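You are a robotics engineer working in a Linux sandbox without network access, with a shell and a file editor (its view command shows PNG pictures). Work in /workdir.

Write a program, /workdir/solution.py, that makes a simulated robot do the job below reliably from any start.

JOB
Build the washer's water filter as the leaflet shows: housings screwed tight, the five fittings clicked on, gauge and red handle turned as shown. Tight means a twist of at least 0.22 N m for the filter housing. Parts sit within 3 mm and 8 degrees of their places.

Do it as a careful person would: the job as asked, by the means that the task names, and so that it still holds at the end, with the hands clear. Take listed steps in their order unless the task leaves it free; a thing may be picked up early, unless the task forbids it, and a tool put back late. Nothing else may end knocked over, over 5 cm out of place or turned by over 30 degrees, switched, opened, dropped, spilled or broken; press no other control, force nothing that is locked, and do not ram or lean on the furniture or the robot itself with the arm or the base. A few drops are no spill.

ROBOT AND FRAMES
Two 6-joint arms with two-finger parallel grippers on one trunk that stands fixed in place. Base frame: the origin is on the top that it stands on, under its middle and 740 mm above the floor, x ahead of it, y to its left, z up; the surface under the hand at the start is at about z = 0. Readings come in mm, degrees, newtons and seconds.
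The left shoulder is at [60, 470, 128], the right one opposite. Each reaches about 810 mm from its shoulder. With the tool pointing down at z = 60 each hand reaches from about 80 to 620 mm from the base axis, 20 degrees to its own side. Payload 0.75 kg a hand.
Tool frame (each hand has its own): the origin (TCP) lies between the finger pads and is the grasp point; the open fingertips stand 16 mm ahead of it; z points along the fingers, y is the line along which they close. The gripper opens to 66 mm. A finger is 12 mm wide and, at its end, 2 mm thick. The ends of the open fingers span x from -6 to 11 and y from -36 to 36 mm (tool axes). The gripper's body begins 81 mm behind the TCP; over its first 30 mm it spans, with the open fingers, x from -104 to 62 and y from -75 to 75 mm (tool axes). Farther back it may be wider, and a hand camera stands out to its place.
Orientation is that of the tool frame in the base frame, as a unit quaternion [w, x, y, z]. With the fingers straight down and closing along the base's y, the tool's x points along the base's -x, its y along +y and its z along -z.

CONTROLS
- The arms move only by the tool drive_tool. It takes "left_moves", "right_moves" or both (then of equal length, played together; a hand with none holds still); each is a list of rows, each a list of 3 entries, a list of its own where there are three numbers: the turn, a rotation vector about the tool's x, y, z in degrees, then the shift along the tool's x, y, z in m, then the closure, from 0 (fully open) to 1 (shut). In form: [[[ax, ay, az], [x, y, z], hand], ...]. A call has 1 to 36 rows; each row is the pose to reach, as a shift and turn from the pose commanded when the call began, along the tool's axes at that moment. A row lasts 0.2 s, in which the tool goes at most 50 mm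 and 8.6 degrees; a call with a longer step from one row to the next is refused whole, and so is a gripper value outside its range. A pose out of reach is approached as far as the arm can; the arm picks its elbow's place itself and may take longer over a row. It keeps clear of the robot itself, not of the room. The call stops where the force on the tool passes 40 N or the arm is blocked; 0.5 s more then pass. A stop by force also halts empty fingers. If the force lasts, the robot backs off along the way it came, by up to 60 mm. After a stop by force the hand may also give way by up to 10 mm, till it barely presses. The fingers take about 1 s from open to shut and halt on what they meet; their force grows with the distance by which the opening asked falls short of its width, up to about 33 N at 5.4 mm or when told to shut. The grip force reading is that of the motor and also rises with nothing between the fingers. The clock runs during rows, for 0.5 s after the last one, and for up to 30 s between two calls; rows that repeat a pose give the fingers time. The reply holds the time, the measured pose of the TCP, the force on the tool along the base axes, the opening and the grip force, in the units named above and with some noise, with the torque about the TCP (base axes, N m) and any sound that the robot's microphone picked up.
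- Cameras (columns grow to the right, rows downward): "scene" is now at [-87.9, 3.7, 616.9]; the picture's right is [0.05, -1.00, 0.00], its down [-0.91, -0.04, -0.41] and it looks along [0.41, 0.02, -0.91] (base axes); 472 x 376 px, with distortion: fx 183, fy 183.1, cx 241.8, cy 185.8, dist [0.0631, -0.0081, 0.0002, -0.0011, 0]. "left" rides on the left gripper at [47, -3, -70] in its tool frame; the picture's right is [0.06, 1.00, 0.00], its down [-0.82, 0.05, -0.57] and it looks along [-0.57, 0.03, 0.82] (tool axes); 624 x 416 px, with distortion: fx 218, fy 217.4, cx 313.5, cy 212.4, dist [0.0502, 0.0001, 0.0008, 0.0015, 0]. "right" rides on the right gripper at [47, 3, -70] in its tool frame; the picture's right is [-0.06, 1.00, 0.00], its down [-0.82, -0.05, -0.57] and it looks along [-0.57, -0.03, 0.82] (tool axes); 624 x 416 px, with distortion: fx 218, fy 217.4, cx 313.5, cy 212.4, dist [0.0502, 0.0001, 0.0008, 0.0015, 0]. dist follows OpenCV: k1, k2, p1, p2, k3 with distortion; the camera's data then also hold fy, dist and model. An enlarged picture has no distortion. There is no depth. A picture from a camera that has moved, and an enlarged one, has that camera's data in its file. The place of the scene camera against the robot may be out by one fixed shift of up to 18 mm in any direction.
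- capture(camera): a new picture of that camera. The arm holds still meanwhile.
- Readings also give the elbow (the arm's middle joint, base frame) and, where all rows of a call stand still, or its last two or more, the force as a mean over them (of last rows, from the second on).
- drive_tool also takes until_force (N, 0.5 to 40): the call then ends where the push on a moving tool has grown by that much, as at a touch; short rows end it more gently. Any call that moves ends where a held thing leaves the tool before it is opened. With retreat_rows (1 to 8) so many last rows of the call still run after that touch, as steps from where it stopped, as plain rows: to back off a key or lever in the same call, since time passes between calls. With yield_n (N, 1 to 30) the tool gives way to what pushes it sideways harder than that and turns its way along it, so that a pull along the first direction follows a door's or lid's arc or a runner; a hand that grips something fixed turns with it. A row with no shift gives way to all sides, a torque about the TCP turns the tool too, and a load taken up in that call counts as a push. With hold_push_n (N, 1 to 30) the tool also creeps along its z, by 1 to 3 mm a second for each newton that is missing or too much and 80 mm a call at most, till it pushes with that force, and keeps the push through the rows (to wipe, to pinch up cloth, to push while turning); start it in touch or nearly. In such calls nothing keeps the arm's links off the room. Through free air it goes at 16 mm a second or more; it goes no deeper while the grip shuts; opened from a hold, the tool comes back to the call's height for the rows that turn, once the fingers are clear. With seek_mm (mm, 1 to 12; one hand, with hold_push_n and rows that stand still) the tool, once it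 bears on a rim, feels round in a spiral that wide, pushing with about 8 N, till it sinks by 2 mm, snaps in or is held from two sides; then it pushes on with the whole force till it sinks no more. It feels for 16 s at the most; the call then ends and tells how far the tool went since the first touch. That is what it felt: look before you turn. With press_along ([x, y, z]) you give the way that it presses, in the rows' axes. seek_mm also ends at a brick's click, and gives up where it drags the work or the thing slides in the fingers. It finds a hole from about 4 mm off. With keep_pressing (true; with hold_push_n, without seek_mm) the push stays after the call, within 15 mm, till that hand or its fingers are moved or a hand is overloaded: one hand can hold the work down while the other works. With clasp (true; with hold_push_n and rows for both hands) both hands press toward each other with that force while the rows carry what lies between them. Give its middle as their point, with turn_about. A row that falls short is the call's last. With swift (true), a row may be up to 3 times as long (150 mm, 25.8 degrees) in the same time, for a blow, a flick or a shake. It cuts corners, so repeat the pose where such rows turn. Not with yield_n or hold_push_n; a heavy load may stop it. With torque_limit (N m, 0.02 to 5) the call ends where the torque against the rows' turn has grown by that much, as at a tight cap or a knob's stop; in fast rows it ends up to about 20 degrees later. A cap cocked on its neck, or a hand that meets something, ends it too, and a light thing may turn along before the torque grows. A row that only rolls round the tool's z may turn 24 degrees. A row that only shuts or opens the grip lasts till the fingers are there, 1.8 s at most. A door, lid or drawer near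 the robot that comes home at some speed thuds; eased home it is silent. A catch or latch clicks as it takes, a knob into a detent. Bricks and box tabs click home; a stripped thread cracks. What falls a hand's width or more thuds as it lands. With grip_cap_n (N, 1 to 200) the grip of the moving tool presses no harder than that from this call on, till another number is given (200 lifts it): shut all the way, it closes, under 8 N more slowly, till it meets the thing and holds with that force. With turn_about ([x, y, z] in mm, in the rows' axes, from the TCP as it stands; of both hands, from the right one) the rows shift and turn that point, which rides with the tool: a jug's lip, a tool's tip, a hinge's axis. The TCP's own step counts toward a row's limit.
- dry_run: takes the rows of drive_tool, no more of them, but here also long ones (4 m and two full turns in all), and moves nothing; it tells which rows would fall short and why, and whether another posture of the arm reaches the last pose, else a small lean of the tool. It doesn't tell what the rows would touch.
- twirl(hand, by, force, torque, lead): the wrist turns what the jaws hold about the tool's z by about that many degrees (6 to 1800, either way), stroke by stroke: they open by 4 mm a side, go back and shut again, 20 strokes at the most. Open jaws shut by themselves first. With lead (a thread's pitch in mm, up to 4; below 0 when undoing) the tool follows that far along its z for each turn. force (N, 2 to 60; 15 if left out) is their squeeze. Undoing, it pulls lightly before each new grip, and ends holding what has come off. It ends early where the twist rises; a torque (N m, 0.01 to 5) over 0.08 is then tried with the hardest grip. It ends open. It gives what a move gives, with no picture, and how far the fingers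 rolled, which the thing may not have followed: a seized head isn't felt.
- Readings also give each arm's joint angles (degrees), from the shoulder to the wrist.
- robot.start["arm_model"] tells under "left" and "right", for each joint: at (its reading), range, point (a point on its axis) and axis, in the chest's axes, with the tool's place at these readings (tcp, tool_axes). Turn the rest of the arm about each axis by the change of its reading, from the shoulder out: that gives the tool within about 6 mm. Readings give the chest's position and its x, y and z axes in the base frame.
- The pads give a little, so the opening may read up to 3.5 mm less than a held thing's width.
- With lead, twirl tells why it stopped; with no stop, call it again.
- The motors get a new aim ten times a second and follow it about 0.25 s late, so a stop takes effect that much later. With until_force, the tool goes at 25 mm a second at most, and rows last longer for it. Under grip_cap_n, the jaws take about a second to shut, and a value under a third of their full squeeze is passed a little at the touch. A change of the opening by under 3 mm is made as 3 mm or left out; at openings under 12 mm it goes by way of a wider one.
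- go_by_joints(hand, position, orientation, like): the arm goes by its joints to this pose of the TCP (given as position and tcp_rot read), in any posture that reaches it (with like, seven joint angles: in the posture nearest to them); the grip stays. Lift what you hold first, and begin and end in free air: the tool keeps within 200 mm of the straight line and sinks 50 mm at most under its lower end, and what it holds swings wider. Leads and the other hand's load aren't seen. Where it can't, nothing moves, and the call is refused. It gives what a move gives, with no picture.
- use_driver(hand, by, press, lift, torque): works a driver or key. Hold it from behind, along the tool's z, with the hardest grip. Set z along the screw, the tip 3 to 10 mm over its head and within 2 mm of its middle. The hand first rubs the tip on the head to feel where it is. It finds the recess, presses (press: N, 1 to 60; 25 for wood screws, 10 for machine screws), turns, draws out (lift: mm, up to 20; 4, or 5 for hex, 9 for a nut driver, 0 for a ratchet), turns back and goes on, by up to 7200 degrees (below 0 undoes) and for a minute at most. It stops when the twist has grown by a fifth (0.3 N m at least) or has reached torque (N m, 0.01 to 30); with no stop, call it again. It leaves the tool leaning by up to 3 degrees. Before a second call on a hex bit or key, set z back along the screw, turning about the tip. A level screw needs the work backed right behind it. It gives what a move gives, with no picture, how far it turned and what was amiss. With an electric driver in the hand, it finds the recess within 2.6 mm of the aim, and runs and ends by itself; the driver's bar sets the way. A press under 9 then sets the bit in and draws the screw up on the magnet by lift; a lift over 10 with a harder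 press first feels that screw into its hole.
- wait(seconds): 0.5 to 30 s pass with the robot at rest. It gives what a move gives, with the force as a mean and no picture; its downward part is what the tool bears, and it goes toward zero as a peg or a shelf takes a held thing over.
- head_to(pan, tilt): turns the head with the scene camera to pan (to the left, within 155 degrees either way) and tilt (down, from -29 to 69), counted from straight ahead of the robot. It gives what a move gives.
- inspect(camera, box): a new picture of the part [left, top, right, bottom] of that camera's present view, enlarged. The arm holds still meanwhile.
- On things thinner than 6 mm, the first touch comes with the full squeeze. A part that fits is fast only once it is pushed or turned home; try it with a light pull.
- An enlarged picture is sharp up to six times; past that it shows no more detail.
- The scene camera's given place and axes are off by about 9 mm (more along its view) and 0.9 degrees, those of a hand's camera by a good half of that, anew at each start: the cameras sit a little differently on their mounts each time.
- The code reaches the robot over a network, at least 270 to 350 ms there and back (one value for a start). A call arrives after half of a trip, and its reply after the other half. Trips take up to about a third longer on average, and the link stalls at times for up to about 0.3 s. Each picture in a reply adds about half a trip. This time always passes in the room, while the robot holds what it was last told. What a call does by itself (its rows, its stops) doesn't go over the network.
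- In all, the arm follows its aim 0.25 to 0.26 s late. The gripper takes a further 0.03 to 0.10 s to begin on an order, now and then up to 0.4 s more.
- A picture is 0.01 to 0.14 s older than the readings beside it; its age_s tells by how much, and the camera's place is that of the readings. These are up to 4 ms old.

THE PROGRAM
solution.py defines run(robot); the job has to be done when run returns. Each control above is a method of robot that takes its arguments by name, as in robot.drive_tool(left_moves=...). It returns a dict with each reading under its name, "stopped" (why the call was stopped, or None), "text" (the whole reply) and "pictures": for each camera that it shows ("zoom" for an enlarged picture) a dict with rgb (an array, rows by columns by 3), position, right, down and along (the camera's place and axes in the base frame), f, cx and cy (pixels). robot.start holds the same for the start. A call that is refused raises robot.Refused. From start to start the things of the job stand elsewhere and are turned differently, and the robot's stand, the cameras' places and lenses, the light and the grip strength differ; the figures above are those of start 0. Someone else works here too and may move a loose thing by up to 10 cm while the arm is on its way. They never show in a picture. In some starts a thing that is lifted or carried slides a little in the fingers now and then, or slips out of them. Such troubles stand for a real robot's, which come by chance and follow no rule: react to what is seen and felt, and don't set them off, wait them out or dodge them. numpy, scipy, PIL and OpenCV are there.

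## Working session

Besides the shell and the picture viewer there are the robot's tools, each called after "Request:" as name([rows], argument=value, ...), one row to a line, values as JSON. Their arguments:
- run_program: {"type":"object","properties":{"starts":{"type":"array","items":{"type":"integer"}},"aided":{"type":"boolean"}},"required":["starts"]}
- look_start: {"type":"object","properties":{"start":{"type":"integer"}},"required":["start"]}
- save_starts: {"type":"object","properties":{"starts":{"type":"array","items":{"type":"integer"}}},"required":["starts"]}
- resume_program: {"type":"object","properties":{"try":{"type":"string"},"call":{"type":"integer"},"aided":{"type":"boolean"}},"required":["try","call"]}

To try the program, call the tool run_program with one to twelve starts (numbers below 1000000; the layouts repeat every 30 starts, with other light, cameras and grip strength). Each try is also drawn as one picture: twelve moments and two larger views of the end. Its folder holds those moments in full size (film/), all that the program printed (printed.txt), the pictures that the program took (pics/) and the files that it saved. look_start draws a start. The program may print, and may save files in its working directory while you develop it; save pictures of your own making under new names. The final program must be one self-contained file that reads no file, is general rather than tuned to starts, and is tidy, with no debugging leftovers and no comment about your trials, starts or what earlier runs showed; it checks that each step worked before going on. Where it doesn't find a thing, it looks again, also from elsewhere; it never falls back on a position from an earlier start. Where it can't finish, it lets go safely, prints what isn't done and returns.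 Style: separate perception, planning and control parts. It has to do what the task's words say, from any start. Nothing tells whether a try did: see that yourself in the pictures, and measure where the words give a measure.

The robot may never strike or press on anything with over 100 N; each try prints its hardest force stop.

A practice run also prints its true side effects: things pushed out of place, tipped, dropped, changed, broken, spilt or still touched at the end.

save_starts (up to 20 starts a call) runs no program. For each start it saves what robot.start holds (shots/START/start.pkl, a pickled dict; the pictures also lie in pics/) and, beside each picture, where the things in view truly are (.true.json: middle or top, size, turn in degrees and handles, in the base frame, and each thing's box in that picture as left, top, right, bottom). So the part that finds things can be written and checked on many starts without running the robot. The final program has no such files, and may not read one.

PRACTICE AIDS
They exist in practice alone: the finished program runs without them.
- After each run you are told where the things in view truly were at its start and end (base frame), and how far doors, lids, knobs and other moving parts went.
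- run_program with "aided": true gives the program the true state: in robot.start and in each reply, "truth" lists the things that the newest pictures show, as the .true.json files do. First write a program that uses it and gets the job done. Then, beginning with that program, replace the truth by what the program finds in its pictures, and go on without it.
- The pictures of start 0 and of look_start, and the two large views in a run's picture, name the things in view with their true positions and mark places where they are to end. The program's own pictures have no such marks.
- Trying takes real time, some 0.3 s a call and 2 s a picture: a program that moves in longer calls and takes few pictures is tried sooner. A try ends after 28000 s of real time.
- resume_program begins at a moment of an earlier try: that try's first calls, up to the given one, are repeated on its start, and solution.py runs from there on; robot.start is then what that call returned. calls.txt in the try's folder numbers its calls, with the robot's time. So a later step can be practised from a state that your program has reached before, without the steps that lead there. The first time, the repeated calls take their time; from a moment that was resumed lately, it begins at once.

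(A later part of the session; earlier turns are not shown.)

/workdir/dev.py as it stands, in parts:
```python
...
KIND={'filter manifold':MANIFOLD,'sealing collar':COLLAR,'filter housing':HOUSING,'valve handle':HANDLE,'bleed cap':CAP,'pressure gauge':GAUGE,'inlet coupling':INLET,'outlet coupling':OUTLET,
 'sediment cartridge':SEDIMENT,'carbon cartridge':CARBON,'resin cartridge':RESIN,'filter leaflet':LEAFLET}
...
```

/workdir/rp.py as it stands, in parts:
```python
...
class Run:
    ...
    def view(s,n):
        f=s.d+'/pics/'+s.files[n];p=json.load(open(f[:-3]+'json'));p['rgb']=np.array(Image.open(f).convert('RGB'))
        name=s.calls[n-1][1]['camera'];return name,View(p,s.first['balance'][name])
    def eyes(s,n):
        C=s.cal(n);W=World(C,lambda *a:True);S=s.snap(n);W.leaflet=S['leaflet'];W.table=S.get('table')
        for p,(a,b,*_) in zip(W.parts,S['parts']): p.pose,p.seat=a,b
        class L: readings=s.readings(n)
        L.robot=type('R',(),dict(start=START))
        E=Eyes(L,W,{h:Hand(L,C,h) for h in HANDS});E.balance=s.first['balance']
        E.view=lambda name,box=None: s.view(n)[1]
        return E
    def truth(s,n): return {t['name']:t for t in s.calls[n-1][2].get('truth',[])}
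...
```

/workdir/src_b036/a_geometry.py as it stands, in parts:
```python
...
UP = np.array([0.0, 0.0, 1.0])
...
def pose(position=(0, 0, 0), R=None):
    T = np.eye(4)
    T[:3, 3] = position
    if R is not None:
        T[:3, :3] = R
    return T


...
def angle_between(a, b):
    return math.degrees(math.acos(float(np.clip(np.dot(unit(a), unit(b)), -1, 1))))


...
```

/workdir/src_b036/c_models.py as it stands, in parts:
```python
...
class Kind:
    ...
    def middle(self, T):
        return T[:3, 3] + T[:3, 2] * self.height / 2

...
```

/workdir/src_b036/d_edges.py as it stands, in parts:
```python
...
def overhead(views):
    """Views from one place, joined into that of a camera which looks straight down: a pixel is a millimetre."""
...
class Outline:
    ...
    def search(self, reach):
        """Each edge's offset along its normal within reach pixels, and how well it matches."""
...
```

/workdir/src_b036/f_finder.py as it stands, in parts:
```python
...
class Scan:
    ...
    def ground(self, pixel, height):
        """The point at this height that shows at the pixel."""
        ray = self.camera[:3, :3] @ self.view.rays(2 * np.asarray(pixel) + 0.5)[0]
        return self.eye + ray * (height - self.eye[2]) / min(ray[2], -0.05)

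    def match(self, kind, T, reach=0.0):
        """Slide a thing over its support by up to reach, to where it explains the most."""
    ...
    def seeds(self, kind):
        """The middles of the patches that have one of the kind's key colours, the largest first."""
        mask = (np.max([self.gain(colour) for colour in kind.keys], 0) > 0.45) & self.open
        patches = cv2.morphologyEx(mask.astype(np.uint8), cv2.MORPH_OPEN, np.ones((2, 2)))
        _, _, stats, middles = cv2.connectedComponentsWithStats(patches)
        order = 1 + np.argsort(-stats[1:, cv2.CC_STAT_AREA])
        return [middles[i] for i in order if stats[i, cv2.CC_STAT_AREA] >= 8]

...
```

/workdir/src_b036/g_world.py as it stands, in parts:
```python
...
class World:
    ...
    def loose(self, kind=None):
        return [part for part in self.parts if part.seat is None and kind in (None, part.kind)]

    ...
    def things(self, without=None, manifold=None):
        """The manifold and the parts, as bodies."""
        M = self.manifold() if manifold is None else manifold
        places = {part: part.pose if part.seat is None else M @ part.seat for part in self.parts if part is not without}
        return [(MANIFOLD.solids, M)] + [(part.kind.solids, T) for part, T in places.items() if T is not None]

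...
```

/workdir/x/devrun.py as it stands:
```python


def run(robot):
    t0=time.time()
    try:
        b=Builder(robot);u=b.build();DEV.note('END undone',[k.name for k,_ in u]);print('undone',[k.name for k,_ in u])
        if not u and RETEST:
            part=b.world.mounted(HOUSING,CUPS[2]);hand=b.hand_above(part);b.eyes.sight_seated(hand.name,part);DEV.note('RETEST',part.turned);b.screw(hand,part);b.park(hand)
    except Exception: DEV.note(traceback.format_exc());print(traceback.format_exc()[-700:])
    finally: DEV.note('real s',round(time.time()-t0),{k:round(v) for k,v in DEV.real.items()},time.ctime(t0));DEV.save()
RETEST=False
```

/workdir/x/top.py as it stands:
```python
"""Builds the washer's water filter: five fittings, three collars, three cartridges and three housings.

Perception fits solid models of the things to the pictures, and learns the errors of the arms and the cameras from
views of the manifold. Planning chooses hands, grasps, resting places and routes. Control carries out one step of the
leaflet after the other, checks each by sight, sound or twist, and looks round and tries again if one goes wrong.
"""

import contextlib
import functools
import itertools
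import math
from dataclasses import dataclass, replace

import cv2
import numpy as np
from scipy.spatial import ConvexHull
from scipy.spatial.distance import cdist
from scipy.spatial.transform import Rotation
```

View /workdir/v/g86.png

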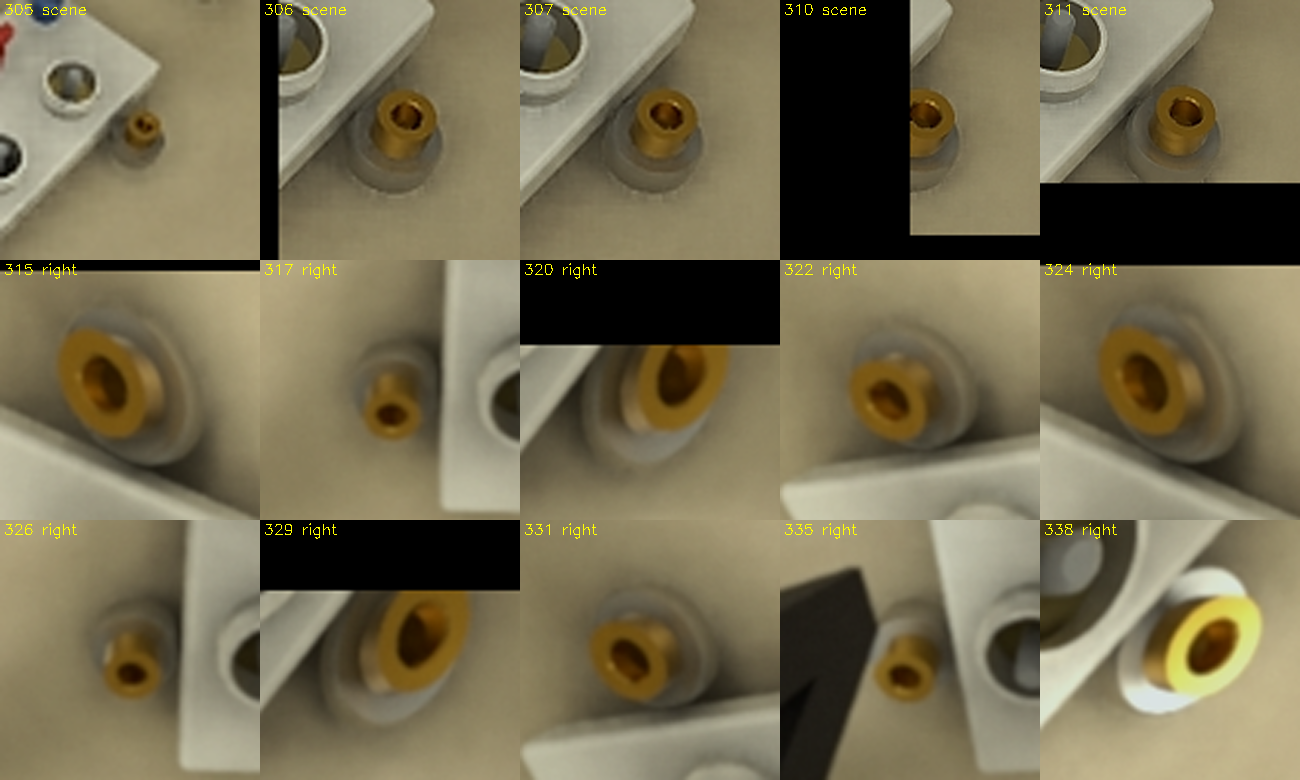

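```bash
cd /workdir && cat t11.py; cat tv.py; cat > t22.py <<'EOF'
# t22.py RUN name calls..: all finds of a kind in a view, with their errors
from rp import *
from tv import *
run,what=sys.argv[1:3];R=Run(run);kind=KIND[what]
for n in map(int,sys.argv[3:]):
    E=R.eyes(n);name,v=R.view(n);W=E.world
    if name=='scene':
        v=overhead([R.view(k)[1] for k in range(n-8,n+1)]);t=R.truth(n-8).get(what)
    else: t=R.truth(n).get(what)
    for p in W.loose(kind): p.pose=None
    scan=E.scan(name,v,W.things());seeds=scan.seeds(kind)
    print(n,name,t and (t['centre'],t['tilt']),'seeds',[scan.ground(s,25)[:2].round() for s in seeds[:5]])
    for f in scan.search(kind,W.floor,seeds[:3])[:3]:
        print('   ',kind.middle(f.pose).round(),round(angle_between(f.pose[:3,2],UP)),round(f.area),round(float(f.share),2),round(f.score,2))
EOF
python3 t22.py 036_start86 'pressure gauge' 313 315 317 322 326 335
```

```text
# survey regression: python3 t11.py RUN...
from tv import *
def first_survey(run,show=False):
    R=Run(run);t,bal=table_of(run)
    n=[i+1 for i,c in enumerate(R.calls) if c[0]=='capture'][0]
    st=dict(START);C=Calibration(START);C.nominal=R.first['nominal']
    W=World(C,lambda *a:True)
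    class L: readings=R.readings(n)
    L.robot=type('R',(),dict(start=START))
    E=Eyes(L,W,{h:Hand(L,C,h) for h in HANDS})
    DEV.note=lambda *a:print(a[1],end=" ") if a[0]=="  table" else None
    ok=E.find_manifold('scene',t,4.0);E.find_furniture(t,4.0);t0=time.time();E.survey(t,3.0);dt=time.time()-t0
    truth={}
    for c in R.calls[n-1:n+8]:
        for x in c[2].get('truth') or []: truth[x['name'],tuple(x['centre'])]=x
    truth=list(truth.values());M=[x for x in truth if 'manifold' in x['name']][0]
    fix=truth_pose(M)@inverse(W.manifold());out=[]
    for p in W.parts:
        if p.pose is None: out.append(p.kind.name+' NONE');continue
        m=apply(fix,p.kind.middle(p.pose));d=min(np.linalg.norm((m-x['centre'])[:2]) for x in truth if KIND[x['name']] is p.kind)
        if d>14: out.append(f'{p.kind.name} {d:.0f}')
    Lf=[x for x in truth if 'leaflet' in x['name']]
    print(run,ok,bal,'leaflet',None if W.leaflet is None or not Lf else ((fix@W.leaflet)[:2,3]-Lf[0]['centre'][:2]).round(),out,round(dt,1))
    if show:
        S=E.scan('scene',t,W.things());im=u8(t.rgb).copy()
        for s,T in W.things()+[(LEAFLET.solids,W.leaflet)]: draw(t,s,inverse(S.camera)@T,im=im)
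        sheet([im,np.dstack([u8(cv2.resize(S.strange*(0.4+0.6*S.open),None,fx=2,fy=2)*255)]*3)],'v/a.png',2,0.7)
if __name__=='__main__':
    for r in sys.argv[1:]: first_survey(r,len(sys.argv)==2)
# the table view of any run, rebuilt from its first scene + zoom pictures
from rp import *
def pic(f):
    p=json.load(open(f[:-3]+'json'));p['rgb']=np.array(Image.open(f).convert('RGB'));return p
def table_of(run,k=0):
    d=f'/workdir/runs/{run}/pics/';fs=[f for n,f in sorted((int(f.split('_')[0]),f) for f in os.listdir(d) if f.endswith('.png'))]
    bal=white_balance(View(pic(d+'000_scene.png')))
    i=[i for i,f in enumerate(fs) if 'scene' in f and not f.startswith('000')][k]
    return overhead([View(pic(d+f),bal) for f in fs[i:i+9]]),bal
313 scene ([251.0, -193.0, 17.0], 180) seeds [array([ 253., -198.])]
    [ 251. -195.   17.] 180 378 0.22 0.7
315 right ([251.0, -193.0, 17.0], 180) seeds [array([ 255., -196.])]
    [ 251. -195.   18.] 180 488 0.23 0.36
    [ 258. -188.   20.] 90 384 0.23 0.22
    [ 256. -200.   21.] 90 333 0.17 0.22
317 right ([251.0, -193.0, 17.0], 180) seeds [array([ 255., -190.])]
    [ 252. -193.   17.] 180 333 0.23 0.62
    [ 260. -195.   20.] 90 304 0.27 0.53
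    [ 261. -193.   21.] 90 334 0.3 0.38
322 right ([251.0, -193.0, 17.0], 180) seeds [array([ 256., -195.])]
    [ 252. -194.   17.] 180 377 0.21 0.48
    [ 254. -185.   20.] 90 229 0.16 0.3
    [ 245. -202.   20.] 90 113 0.07 0.22
326 right ([251.0, -193.0, 17.0], 180) seeds [array([ 258., -194.])]
    [ 252. -193.   17.] 180 330 0.22 0.53
    [ 259. -195.   20.] 90 305 0.27 0.5
    [ 262. -190.   21.] 90 344 0.3 0.34
335 right ([251.0, -193.0, 17.0], 180) seeds [array([ 256., -189.]), array([ 265., -203.])]
    [ 261. -192.   21.] 90 236 0.22 0.58
    [ 261. -193.   21.] 90 227 0.21 0.57
    [ 257. -189.   21.] 90 213 0.19 0.52
```

```bash
cd /workdir && python3 - <<'EOF'
import re,glob,collections
rows=collections.defaultdict(list)
for f in sorted(glob.glob('runs/0[23]*_start*/log.txt')):
    trouble=False
    for l in open(f):
        if 'TROUBLE' in l: trouble=True
        m=re.match(r'\s*(\d+)\s+found (.*?) (\d+) \[.*?\] (\d+) ([\d.]+) ([\d.]+) err (.*) tilt (\d+)/(\d+)',l)
        if m and trouble:
            g=m.groups();t=int(g[8])
            normal={'housing':(0,90),'collar':(0,180),'cartridge':(0,180),'coupling':(90,),'handle':(90,),'cap':(0,),'gauge':(0,)}[g[1].split()[-1]]
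            if min(abs(t-x) for x in normal)>4: rows[g[1].split()[-1],round(t/10)*10].append((float(g[4]),float(g[5]),int(g[3]),f[5:-8]+':'+g[0]))
for k in sorted(rows):
    r=rows[k];print(k,len(r),'share',min(x[0] for x in r),max(x[0] for x in r),'score',min(x[1] for x in r),max(x[1] for x in r),'area',min(x[2] for x in r),sorted(set(x[3].split(':')[0] for x in r))[:5])
EOF
grep -l "MOVED pressure gauge.*tilt [1-9]" runs/0*/log.txt; grep -n "def cast" -A22 src/b_solids.py; grep -n "class Tube" -A14 src/b_solids.py
```

```text
('cap', 90) 9 share 0.33 0.39 score 0.4 0.72 area 87 ['027_start52']
('cartridge', 90) 5 share 0.54 0.74 score 0.63 0.75 area 2510 ['024_start46', '024_start63', '033_start73', '034_start59', '036_start88']
('collar', 50) 1 share 0.58 0.58 score 0.59 0.59 area 725 ['036_start220']
('gauge', 20) 1 share 0.36 0.36 score 0.64 0.64 area 219 ['021_start9']
('gauge', 70) 4 share 0.33 0.48 score 0.7 0.75 area 561 ['021_start9', '027_start59', '034_start83']
('gauge', 90) 5 share 0.37 0.39 score 0.5 0.54 area 512 ['027_start59']
('gauge', 180) 4 share 0.36 0.43 score 0.43 0.76 area 537 ['021_start9', '027_start59', '036_start100']
('handle', 120) 2 share 0.52 0.53 score 0.78 0.78 area 568 ['036_start214', '036_start99']
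runs/021_start9/log.txt
runs/024_start46/log.txt
runs/024_start62/log.txt
runs/027_start59/log.txt
runs/034_start83/log.txt
runs/036_start100/log.txt
runs/036_start86/log.txt
97:def cast(bodies, eye, rays):
98-    """Distance and colour of the nearest surface along each ray; a body is (solids, pose)."""
99-    depth, colour = np.full(len(rays), np.inf), np.tile(np.array(TABLE, float), (len(rays), 1))
100-    for solids, T in bodies:
101-        local_eye = apply(inverse(T), eye)
102-        for solid in solids:
103-            towards = solid.middle - local_eye
104-            tangent = towards @ towards - solid.extent ** 2
105-            near = np.flatnonzero(rays @ (T[:3, :3] @ towards) > (math.sqrt(tangent) if tangent > 0 else -np.inf))
106-            if len(near):
107-                t, c = solid.hit(local_eye, rays[near] @ T[:3, :3])
108-                nearer = t < depth[near]
109-                depth[near[nearer]], colour[near[nearer]] = t[nearer], c[nearer]
110-    return depth, colour
111-
112-
113-def skin(solids, spacing):
114-    """Points along the edges of solids."""
115-    corners = [solid.corners for solid in solids if isinstance(solid, Prism)]
116-    return np.concatenate([solid.outline(np.array([1e3, 0, 0]), spacing)[0] for solid in solids] + corners)
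6:class Tube:
7-    """A cylinder along z, hollow if it has a bore. Colours: its side, its ends and its bore."""
8-
9-    def __init__(self, radius, z0, z1, side, end=None, bore=0.0, inner=None, at=(0.0, 0.0), weight=1.0):
10-        self.radius, self.bore, self.z0, self.z1, self.weight = radius, bore, z0, z1, weight
11-        self.at = np.array([at[0], at[1], 0.0])
12-        self.colours = np.array([side, end or side, inner or side], float)
13-        self.corners = self.at + list(itertools.product((-radius, radius), (-radius, radius), (z0, z1)))
14-        self.middle, self.extent = self.corners.mean(0), math.hypot(radius, (z1 - z0) / 2)
15-
16-    def hit(self, eye, rays):
17-        """Distance along each unit ray to the surface (inf for a miss), and the colour there."""
18-        o = eye - self.at
19-        a = np.maximum(rays[:, 0] ** 2 + rays[:, 1] ** 2, 1e-12)
20-        b = rays[:, 0] * o[0] + rays[:, 1] * o[1]
```

```bash
cd /workdir && ls && wc -l src/* && cat build.sh
```

```text
__pycache__
armdata.pkl
armdata.py
armlook.py
ba.py
build.sh
caltest.py
cartcheck.py
chk035.py
cz.py
dev.py
e1.py
ed.py
endcheck.py
expo.py
finalcheck.py
fitfinger.py
fitmani.py
fitmani2.py
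fitmani3.py
fitparts.py
lg
lint.py
mem.py
mem2.py
mk.sh
mont.py
pics
rp.py
runs
seated.pkl
sheet.py
shots
solution.py
src
src_b020
src_b021
src_b025
src_b027
src_b033
src_b034
src_b036
src_old
st.py
start0
stiff.py
strip.py
t1.py
t10.py
t11.py
t12.py
t13.py
t14.py
t15.py
t16.py
t17.py
t18.py
t19.py
t2.py
t20.py
t21.py
t22.py
t3.py
t4.py
t5.py
t6.py
t7.py
t8.py
t9.py
tight.py
tv.py
v
x
    82 src/a_geometry.py
   116 src/b_solids.py
   147 src/c_models.py
   206 src/d_edges.py
    75 src/e_kinematics.py
    96 src/e_sightings.py
   231 src/f_finder.py
   166 src/g_world.py
   261 src/h_planner.py
   212 src/k_drive.py
   220 src/m_eyes.py
   527 src/p_job.py
  2339 total
#!/bin/bash
# ./build.sh [final | extra-file]
cd /workdir
F=$(for n in a_geometry b_solids c_models e_kinematics d_edges e_sightings f_finder m_eyes g_world h_planner k_drive p_job; do echo src/$n.py; done)
if [ "$1" = final ]; then (cat x/top.py; for f in $F; do printf '\n\n'; grep -v '#D$' $f; done) > solution.py
else (cat x/top.py x/devlog.py; for f in $F; do printf '\n\n'; cat $f; done; cat ${1:-x/devrun.py}) > solution.py; fi
python3 -m py_compile solution.py && wc -l solution.py
```

```bash
cd /workdir && cat src/f_finder*
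```

```text
# ======================================================================================
# Perception: finding things by the colours that nothing known explains
# ======================================================================================

UPRIGHT, LYING, INVERTED = 0, 90, 180       # a posture is the angle between a part's axis and the vertical
NEEDLE = 225.0


def posture_of(T):
    return UPRIGHT if T[2, 2] > 0.7 else INVERTED if T[2, 2] < -0.7 else LYING


def askew(T):
    return abs(angle_between(T[:3, 2], UP) - posture_of(T)) > 4


def resting(kind, tilt, spot, yaw, spin=0.0):
    """The pose of a thing that rests so tilted with its middle over the spot."""
    R = rot_z(yaw) @ rotation([tilt, 0, 0]) @ rot_z(spin)
    T = pose(spot - R[:, 2] * kind.height / 2, R)
    return shifted(T, UP * (spot[2] - kind.lowest(T)))


def stances(kind, leaning=False):
    """The tilts, headings and spins in which a thing rests on a level top, or else leans on something."""
    if kind is MANIFOLD:
        return [(UPRIGHT, yaw, 0) for yaw in range(0, 360, 6)]
    if kind is LEAFLET:
        return [(UPRIGHT, yaw, 0) for yaw in range(-120, -59, 3)]
    reversible = kind is COLLAR or kind in CARTRIDGES
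    if leaning:
        spins = range(0, 180, 45) if kind is HANDLE else [0]
        return list(itertools.product(range(18, 90 if reversible else 180, 18), range(0, 360, 30), spins))
    ends = [UPRIGHT] if reversible else [UPRIGHT, INVERTED]
    sides = [LYING] + {GAUGE: [67], HANDLE: [127]}.get(kind, [])
    return ([(end, yaw, 0) for end in ends for yaw in (range(0, 180, 20) if kind is HANDLE else [0])]
            + [(side, yaw, 0) for side in sides for yaw in range(0, 180 * len(ends), 15)])


def perches(kind):
    """Poses against its seat in which a part may have stopped on its way down: a handle turned, a collar askew."""
    rises = np.arange(0, min(kind.entry - kind.home, 24) + 1, 4)
    poses = [pose(UP * rise, rot_z(yaw)) for rise in rises for yaw in (range(-80, 81, 20) if kind is HANDLE else [0])]
    for place, tilt in (((0, 0, 10.5), 11), ((1.5, 0, 13.5), 22)) if kind is COLLAR else ():
        poses += [pose(rot_z(yaw) @ place, rot_z(yaw) @ rot_y(tilt) @ rot_z(-yaw)) for yaw in range(0, 360, 45)]
    return poses


def tint(rgb):
    v = np.log(np.asarray(rgb, np.float32) + 10)
    return np.stack([v[..., 0] - v[..., 1], v[..., 2] - v[..., 1], v.mean(-1)], -1)


def resemblance(a, b, hue=0.2, light=0.5):
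    return np.exp(-0.5 * np.sum(((a - b) / np.float32([hue, hue, light])) ** 2, -1))


@dataclass
class Find:
    """A thing's pose in the base frame, the area and share of it that show its colours, and the share of edges."""
    pose: np.ndarray
    area: float
    share: float
    score: float = 0.0

    def merit(self):
        return self.area * (self.score + 0.2)


class Scan:
    """A view at half size, with a map of how strange each pixel is, given the table and the known bodies."""

    def __init__(self, view, camera, bodies, shunned, doubt=1.0):
        self.view, self.camera, self.eye, self.doubt = view, camera, camera[:3, 3], doubt
        self.tints = tint(cv2.resize(view.rgb, (view.width // 2, view.height // 2), interpolation=cv2.INTER_AREA))
        self.shape = self.tints.shape[:2]
        grid = np.stack(np.meshgrid(np.arange(self.shape[1]), np.arange(self.shape[0])), -1)
        self.rays = (view.rays(2 * grid + 0.5) @ camera[:3, :3].T).reshape(*self.shape, 3)
        self.even_out(grid / self.shape[::-1] - 0.5)
        self.strange = 1 - resemblance(self.tints, tint(TABLE), 0.05, 0.45)
        self.depth, self.bodies, self.gains = np.full(self.shape, np.inf), [], {}
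        self.explain(shunned)
        self.open = cv2.dilate(np.isfinite(self.depth).astype(np.uint8), np.ones((9, 9))) == 0
        self.explain(bodies)

    def table_edges(self):
        """Lines on the table's plane that enclose the largest bare area; None if that is too small for the table."""
        bare = cv2.erode(((self.strange < 0.3) & np.isinf(self.depth)).astype(np.uint8), np.ones((7, 7)))
        outline = max(cv2.findContours(bare, cv2.RETR_EXTERNAL, cv2.CHAIN_APPROX_SIMPLE)[0], key=cv2.contourArea)
        corners = cv2.approxPolyDP(cv2.convexHull(outline), 2, True)[:, 0]
        hull = ConvexHull([self.ground(corner, 0.0)[:2] for corner in corners])
        DEV.note("  table", round(hull.volume / 1e6, 2))  #D
        return hull.equations if hull.volume > 5e5 else None

    def keep_within(self, edges):
        spots = self.eye[:2] + self.rays[..., :2] * self.eye[2] / np.maximum(-self.rays[..., 2:], 0.05)
        self.open &= (spots @ edges[:, :2].T + edges[:, 2]).max(-1) < 0

    def even_out(self, places):
        """Take the light's slow changes, as the bare table shows them, out of the tints."""
        x, y = places[..., 0], places[..., 1]
        terms, off = np.stack([1 + 0 * x, x, y, x * x, x * y, y * y], -1), self.tints - tint(TABLE)
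        bare = resemblance(off, 0, 0.04, 0.6) > 0.5
        factors = np.linalg.solve(terms[bare].T @ terms[bare] + 20 * np.eye(6), terms[bare].T @ off[bare])
        self.tints = self.tints - (terms @ factors).astype(np.float32)

    def explain(self, bodies):
        depth, colour = cast(bodies, self.eye, self.rays.reshape(-1, 3))
        depth, tints = depth.reshape(self.shape), tint(colour).reshape(self.tints.shape)
        rows, columns = np.nonzero(depth < self.depth)
        for down, right in itertools.product((-2, 0, 2), repeat=2):
            at = np.clip(rows + down, 0, self.shape[0] - 1), np.clip(columns + right, 0, self.shape[1] - 1)
            alike = resemblance(self.tints[at], tints[rows, columns], 0.25, 0.6)
            self.strange[at] = np.minimum(self.strange[at], 1 - alike)
        self.depth, self.gains = np.minimum(self.depth, depth), {}
        self.bodies += [(solids, inverse(self.camera) @ T) for solids, T in bodies]

    def gain(self, colour):
        """For each pixel, how much it speaks for a surface of this colour."""
        colour = tuple(colour)
        if colour not in self.gains:
            alike, against = resemblance(self.tints, tint(colour)), np.where(np.isfinite(self.depth), 0.2, 0.6)
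            self.gains[colour] = self.strange * (1.1 * alike - 0.1) - against * (1 - self.strange)
        return self.gains[colour]

    def pixel(self, points):
        return (self.view.project(apply(inverse(self.camera), points)) - 0.5) / 2

    def ground(self, pixel, height):
        """The point at this height that shows at the pixel."""
        ray = self.camera[:3, :3] @ self.view.rays(2 * np.asarray(pixel) + 0.5)[0]
        return self.eye + ray * (height - self.eye[2]) / min(ray[2], -0.05)

    def match(self, kind, T, reach=0.0):
        """Slide a thing over its support by up to reach, to where it explains the most."""
        middle = kind.middle(T)
        scale = self.view.f[0] / 2 / max((middle - self.eye) @ self.camera[:3, 2], 20)
        corners = self.pixel(apply(T, np.concatenate([solid.corners for solid in kind.solids])))
        low = np.maximum(corners.min(0), 0).astype(int)
        high = np.minimum(corners.max(0) + 2, self.shape[::-1]).astype(int)
        stride = max(1, int(math.sqrt(np.prod(np.maximum(high - low, 0)) / 900)))
        rows, columns = np.mgrid[low[1]:max(high[1], low[1]):stride, low[0]:max(high[0], low[0]):stride].reshape(2, -1)
        depth, colour = cast([(kind.solids, T)], self.eye, self.rays[rows, columns])
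        step = max(1, round(reach * scale / 10))
        line = np.arange(-int(reach * scale / step), int(reach * scale / step) + 1) * step
        shifts = np.stack(np.meshgrid(line, line), -1).reshape(-1, 2)
        total, shown = np.zeros(len(shifts)), np.zeros(len(shifts))
        for c in np.unique(colour[np.isfinite(depth)], axis=0):
            own = np.isfinite(depth) & np.all(colour == c, 1)
            r, k = rows[own, None] + shifts[:, 1], columns[own, None] + shifts[:, 0]
            at = np.clip(r, 0, self.shape[0] - 1), np.clip(k, 0, self.shape[1] - 1)
            seen = (r == at[0]) & (k == at[1]) & (self.depth[at] > depth[own, None])
            total, shown = total + np.sum(self.gain(c)[at] * seen, 0), shown + seen.sum(0)
        best = total.argmax()
        moved = self.ground(self.pixel(middle) + shifts[best], middle[2]) - middle if reach else 0.0
        return Find(shifted(T, moved), total[best] * (stride / scale) ** 2, total[best] / max(shown[best], 1))

    def seeds(self, kind):
        """The middles of the patches that have one of the kind's key colours, the largest first."""
        mask = (np.max([self.gain(colour) for colour in kind.keys], 0) > 0.45) & self.open
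        patches = cv2.morphologyEx(mask.astype(np.uint8), cv2.MORPH_OPEN, np.ones((2, 2)))
        _, _, stats, middles = cv2.connectedComponentsWithStats(patches)
        order = 1 + np.argsort(-stats[1:, cv2.CC_STAT_AREA])
        return [middles[i] for i in order if stats[i, cv2.CC_STAT_AREA] >= 8]

    def refine(self, kind, T, shift=5.0, turn=8.0):
        """Fit a resting thing's edges, beginning at this pose."""
        middle = kind.middle(T)
        pixels = shift * self.view.f[0] / np.linalg.norm(middle - self.eye)
        rise, tilt = (5.0, 6.0) if askew(T) else (2.0 * self.doubt, 0.5 * self.doubt)
        prior = carried(spread((shift, shift, rise), (tilt, tilt, turn)), inverse(pose(middle)) @ T)
        if kind is HANDLE and posture_of(T) == LYING:
            prior[5, 5] += 8.0 ** 2
        fit = fit_body(self.view, kind.solids, inverse(self.camera) @ T, prior, self.bodies, max(4.0, 1.3 * pixels))
        find = self.match(kind, self.camera @ fit.pose)
        find.score = fit.score if fit.edges >= 8 else 0.0
        if kind is GAUGE and find.score:        # its steel case mirrors the table, and so does its dial in the shade
            find.score += 0.1
            if find.share < 0.5 and dial_yaw(self.view, fit.pose) is not None:
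                find.area, find.share = 0.5 * math.pi * kind.radius ** 2, 0.5
        return find

    def around(self, kind, T):
        """Fit a thing that should rest at about this pose."""
        guesses = [self.match(kind, T, 14).pose] + [T] * (kind is GAUGE)
        return max((self.refine(kind, guess, 4.0) for guess in guesses), key=Find.merit)

    def search(self, kind, floor, seeds, leaning=False):
        """Likely poses of things at the seeds, the best first; floor gives the support's height at a spot."""
        finds, reach = [], 0.5 * max(kind.height, kind.radius) + 4
        for seed in seeds:
            rough = []
            for tilt, yaw, spin in stances(kind, leaning):
                first = resting(kind, tilt, np.zeros(3), yaw, spin)
                lift = kind.middle(first)[2]
                level = floor(self.ground(seed, PLATE_TOP + lift))
                first = shifted(first, self.ground(seed, level + lift) - UP * lift)
                find = self.match(kind, first, reach)
                far = np.abs(find.pose - first).max() > 0.7 * reach
                rough.append(self.match(kind, find.pose, reach) if far else find)
            rough.sort(key=lambda find: -find.area)
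            tried = []
            for find in rough:
                if find.share > 0.2 and find.area > 0.7 * rough[0].area and len(tried) < 3 + reach / 15 and all(
                        np.linalg.norm(difference(find.pose, T)[3:]) > min(40, 350 / reach + 1) for T in tried):
                    tried.append(find.pose)
                    finds.append(self.refine(kind, self.match(kind, find.pose, 0.2 * reach + 2).pose, 4 + reach / 10))
        return sorted(finds, key=lambda find: -find.merit())


def dial_yaw(view, T):
    """By how much the gauge at T, in the camera's frame, is turned about its axis; None if its needle is unclear."""

    def pixels(points):
        return view.project(apply(T, points + UP * GAUGE.height))

    angles, line = np.radians(np.arange(360)), np.arange(-3, 3.1, 0.2)
    spokes = np.linspace(4, 11.5, 12)[:, None, None] * np.stack([np.cos(angles), np.sin(angles), 0 * angles], 1)
    if T[:3, 2] @ unit(T[:3, 3]) > -0.3 or not view.inside(pixels(spokes)).all():
        return None
    middles = np.stack(np.meshgrid(line, line, 0), -1).reshape(-1, 1, 3)
    disc = np.concatenate([radius * unit(spokes[0, ::30]) for radius in (0.8, 1.5, 2.1)])
    hub = middles[view.sample(pixels(middles + disc))[..., 0].mean(1).argmin()]
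    light = view.sample(pixels(hub + spokes))[..., 0]
    dark = np.percentile(1 - light / np.median(light), 25, axis=0)
    best = int(dark.argmax())
    near = best + np.arange(-10, 11)
    weights = np.maximum(dark[near % 360] - dark[best] / 2, 0)
    if dark[best] < 0.12 or np.roll(dark, -best)[20:-20].max() > 0.6 * dark[best]:
        return None
    return wrap(weights @ near / weights.sum() - NEEDLE)
```

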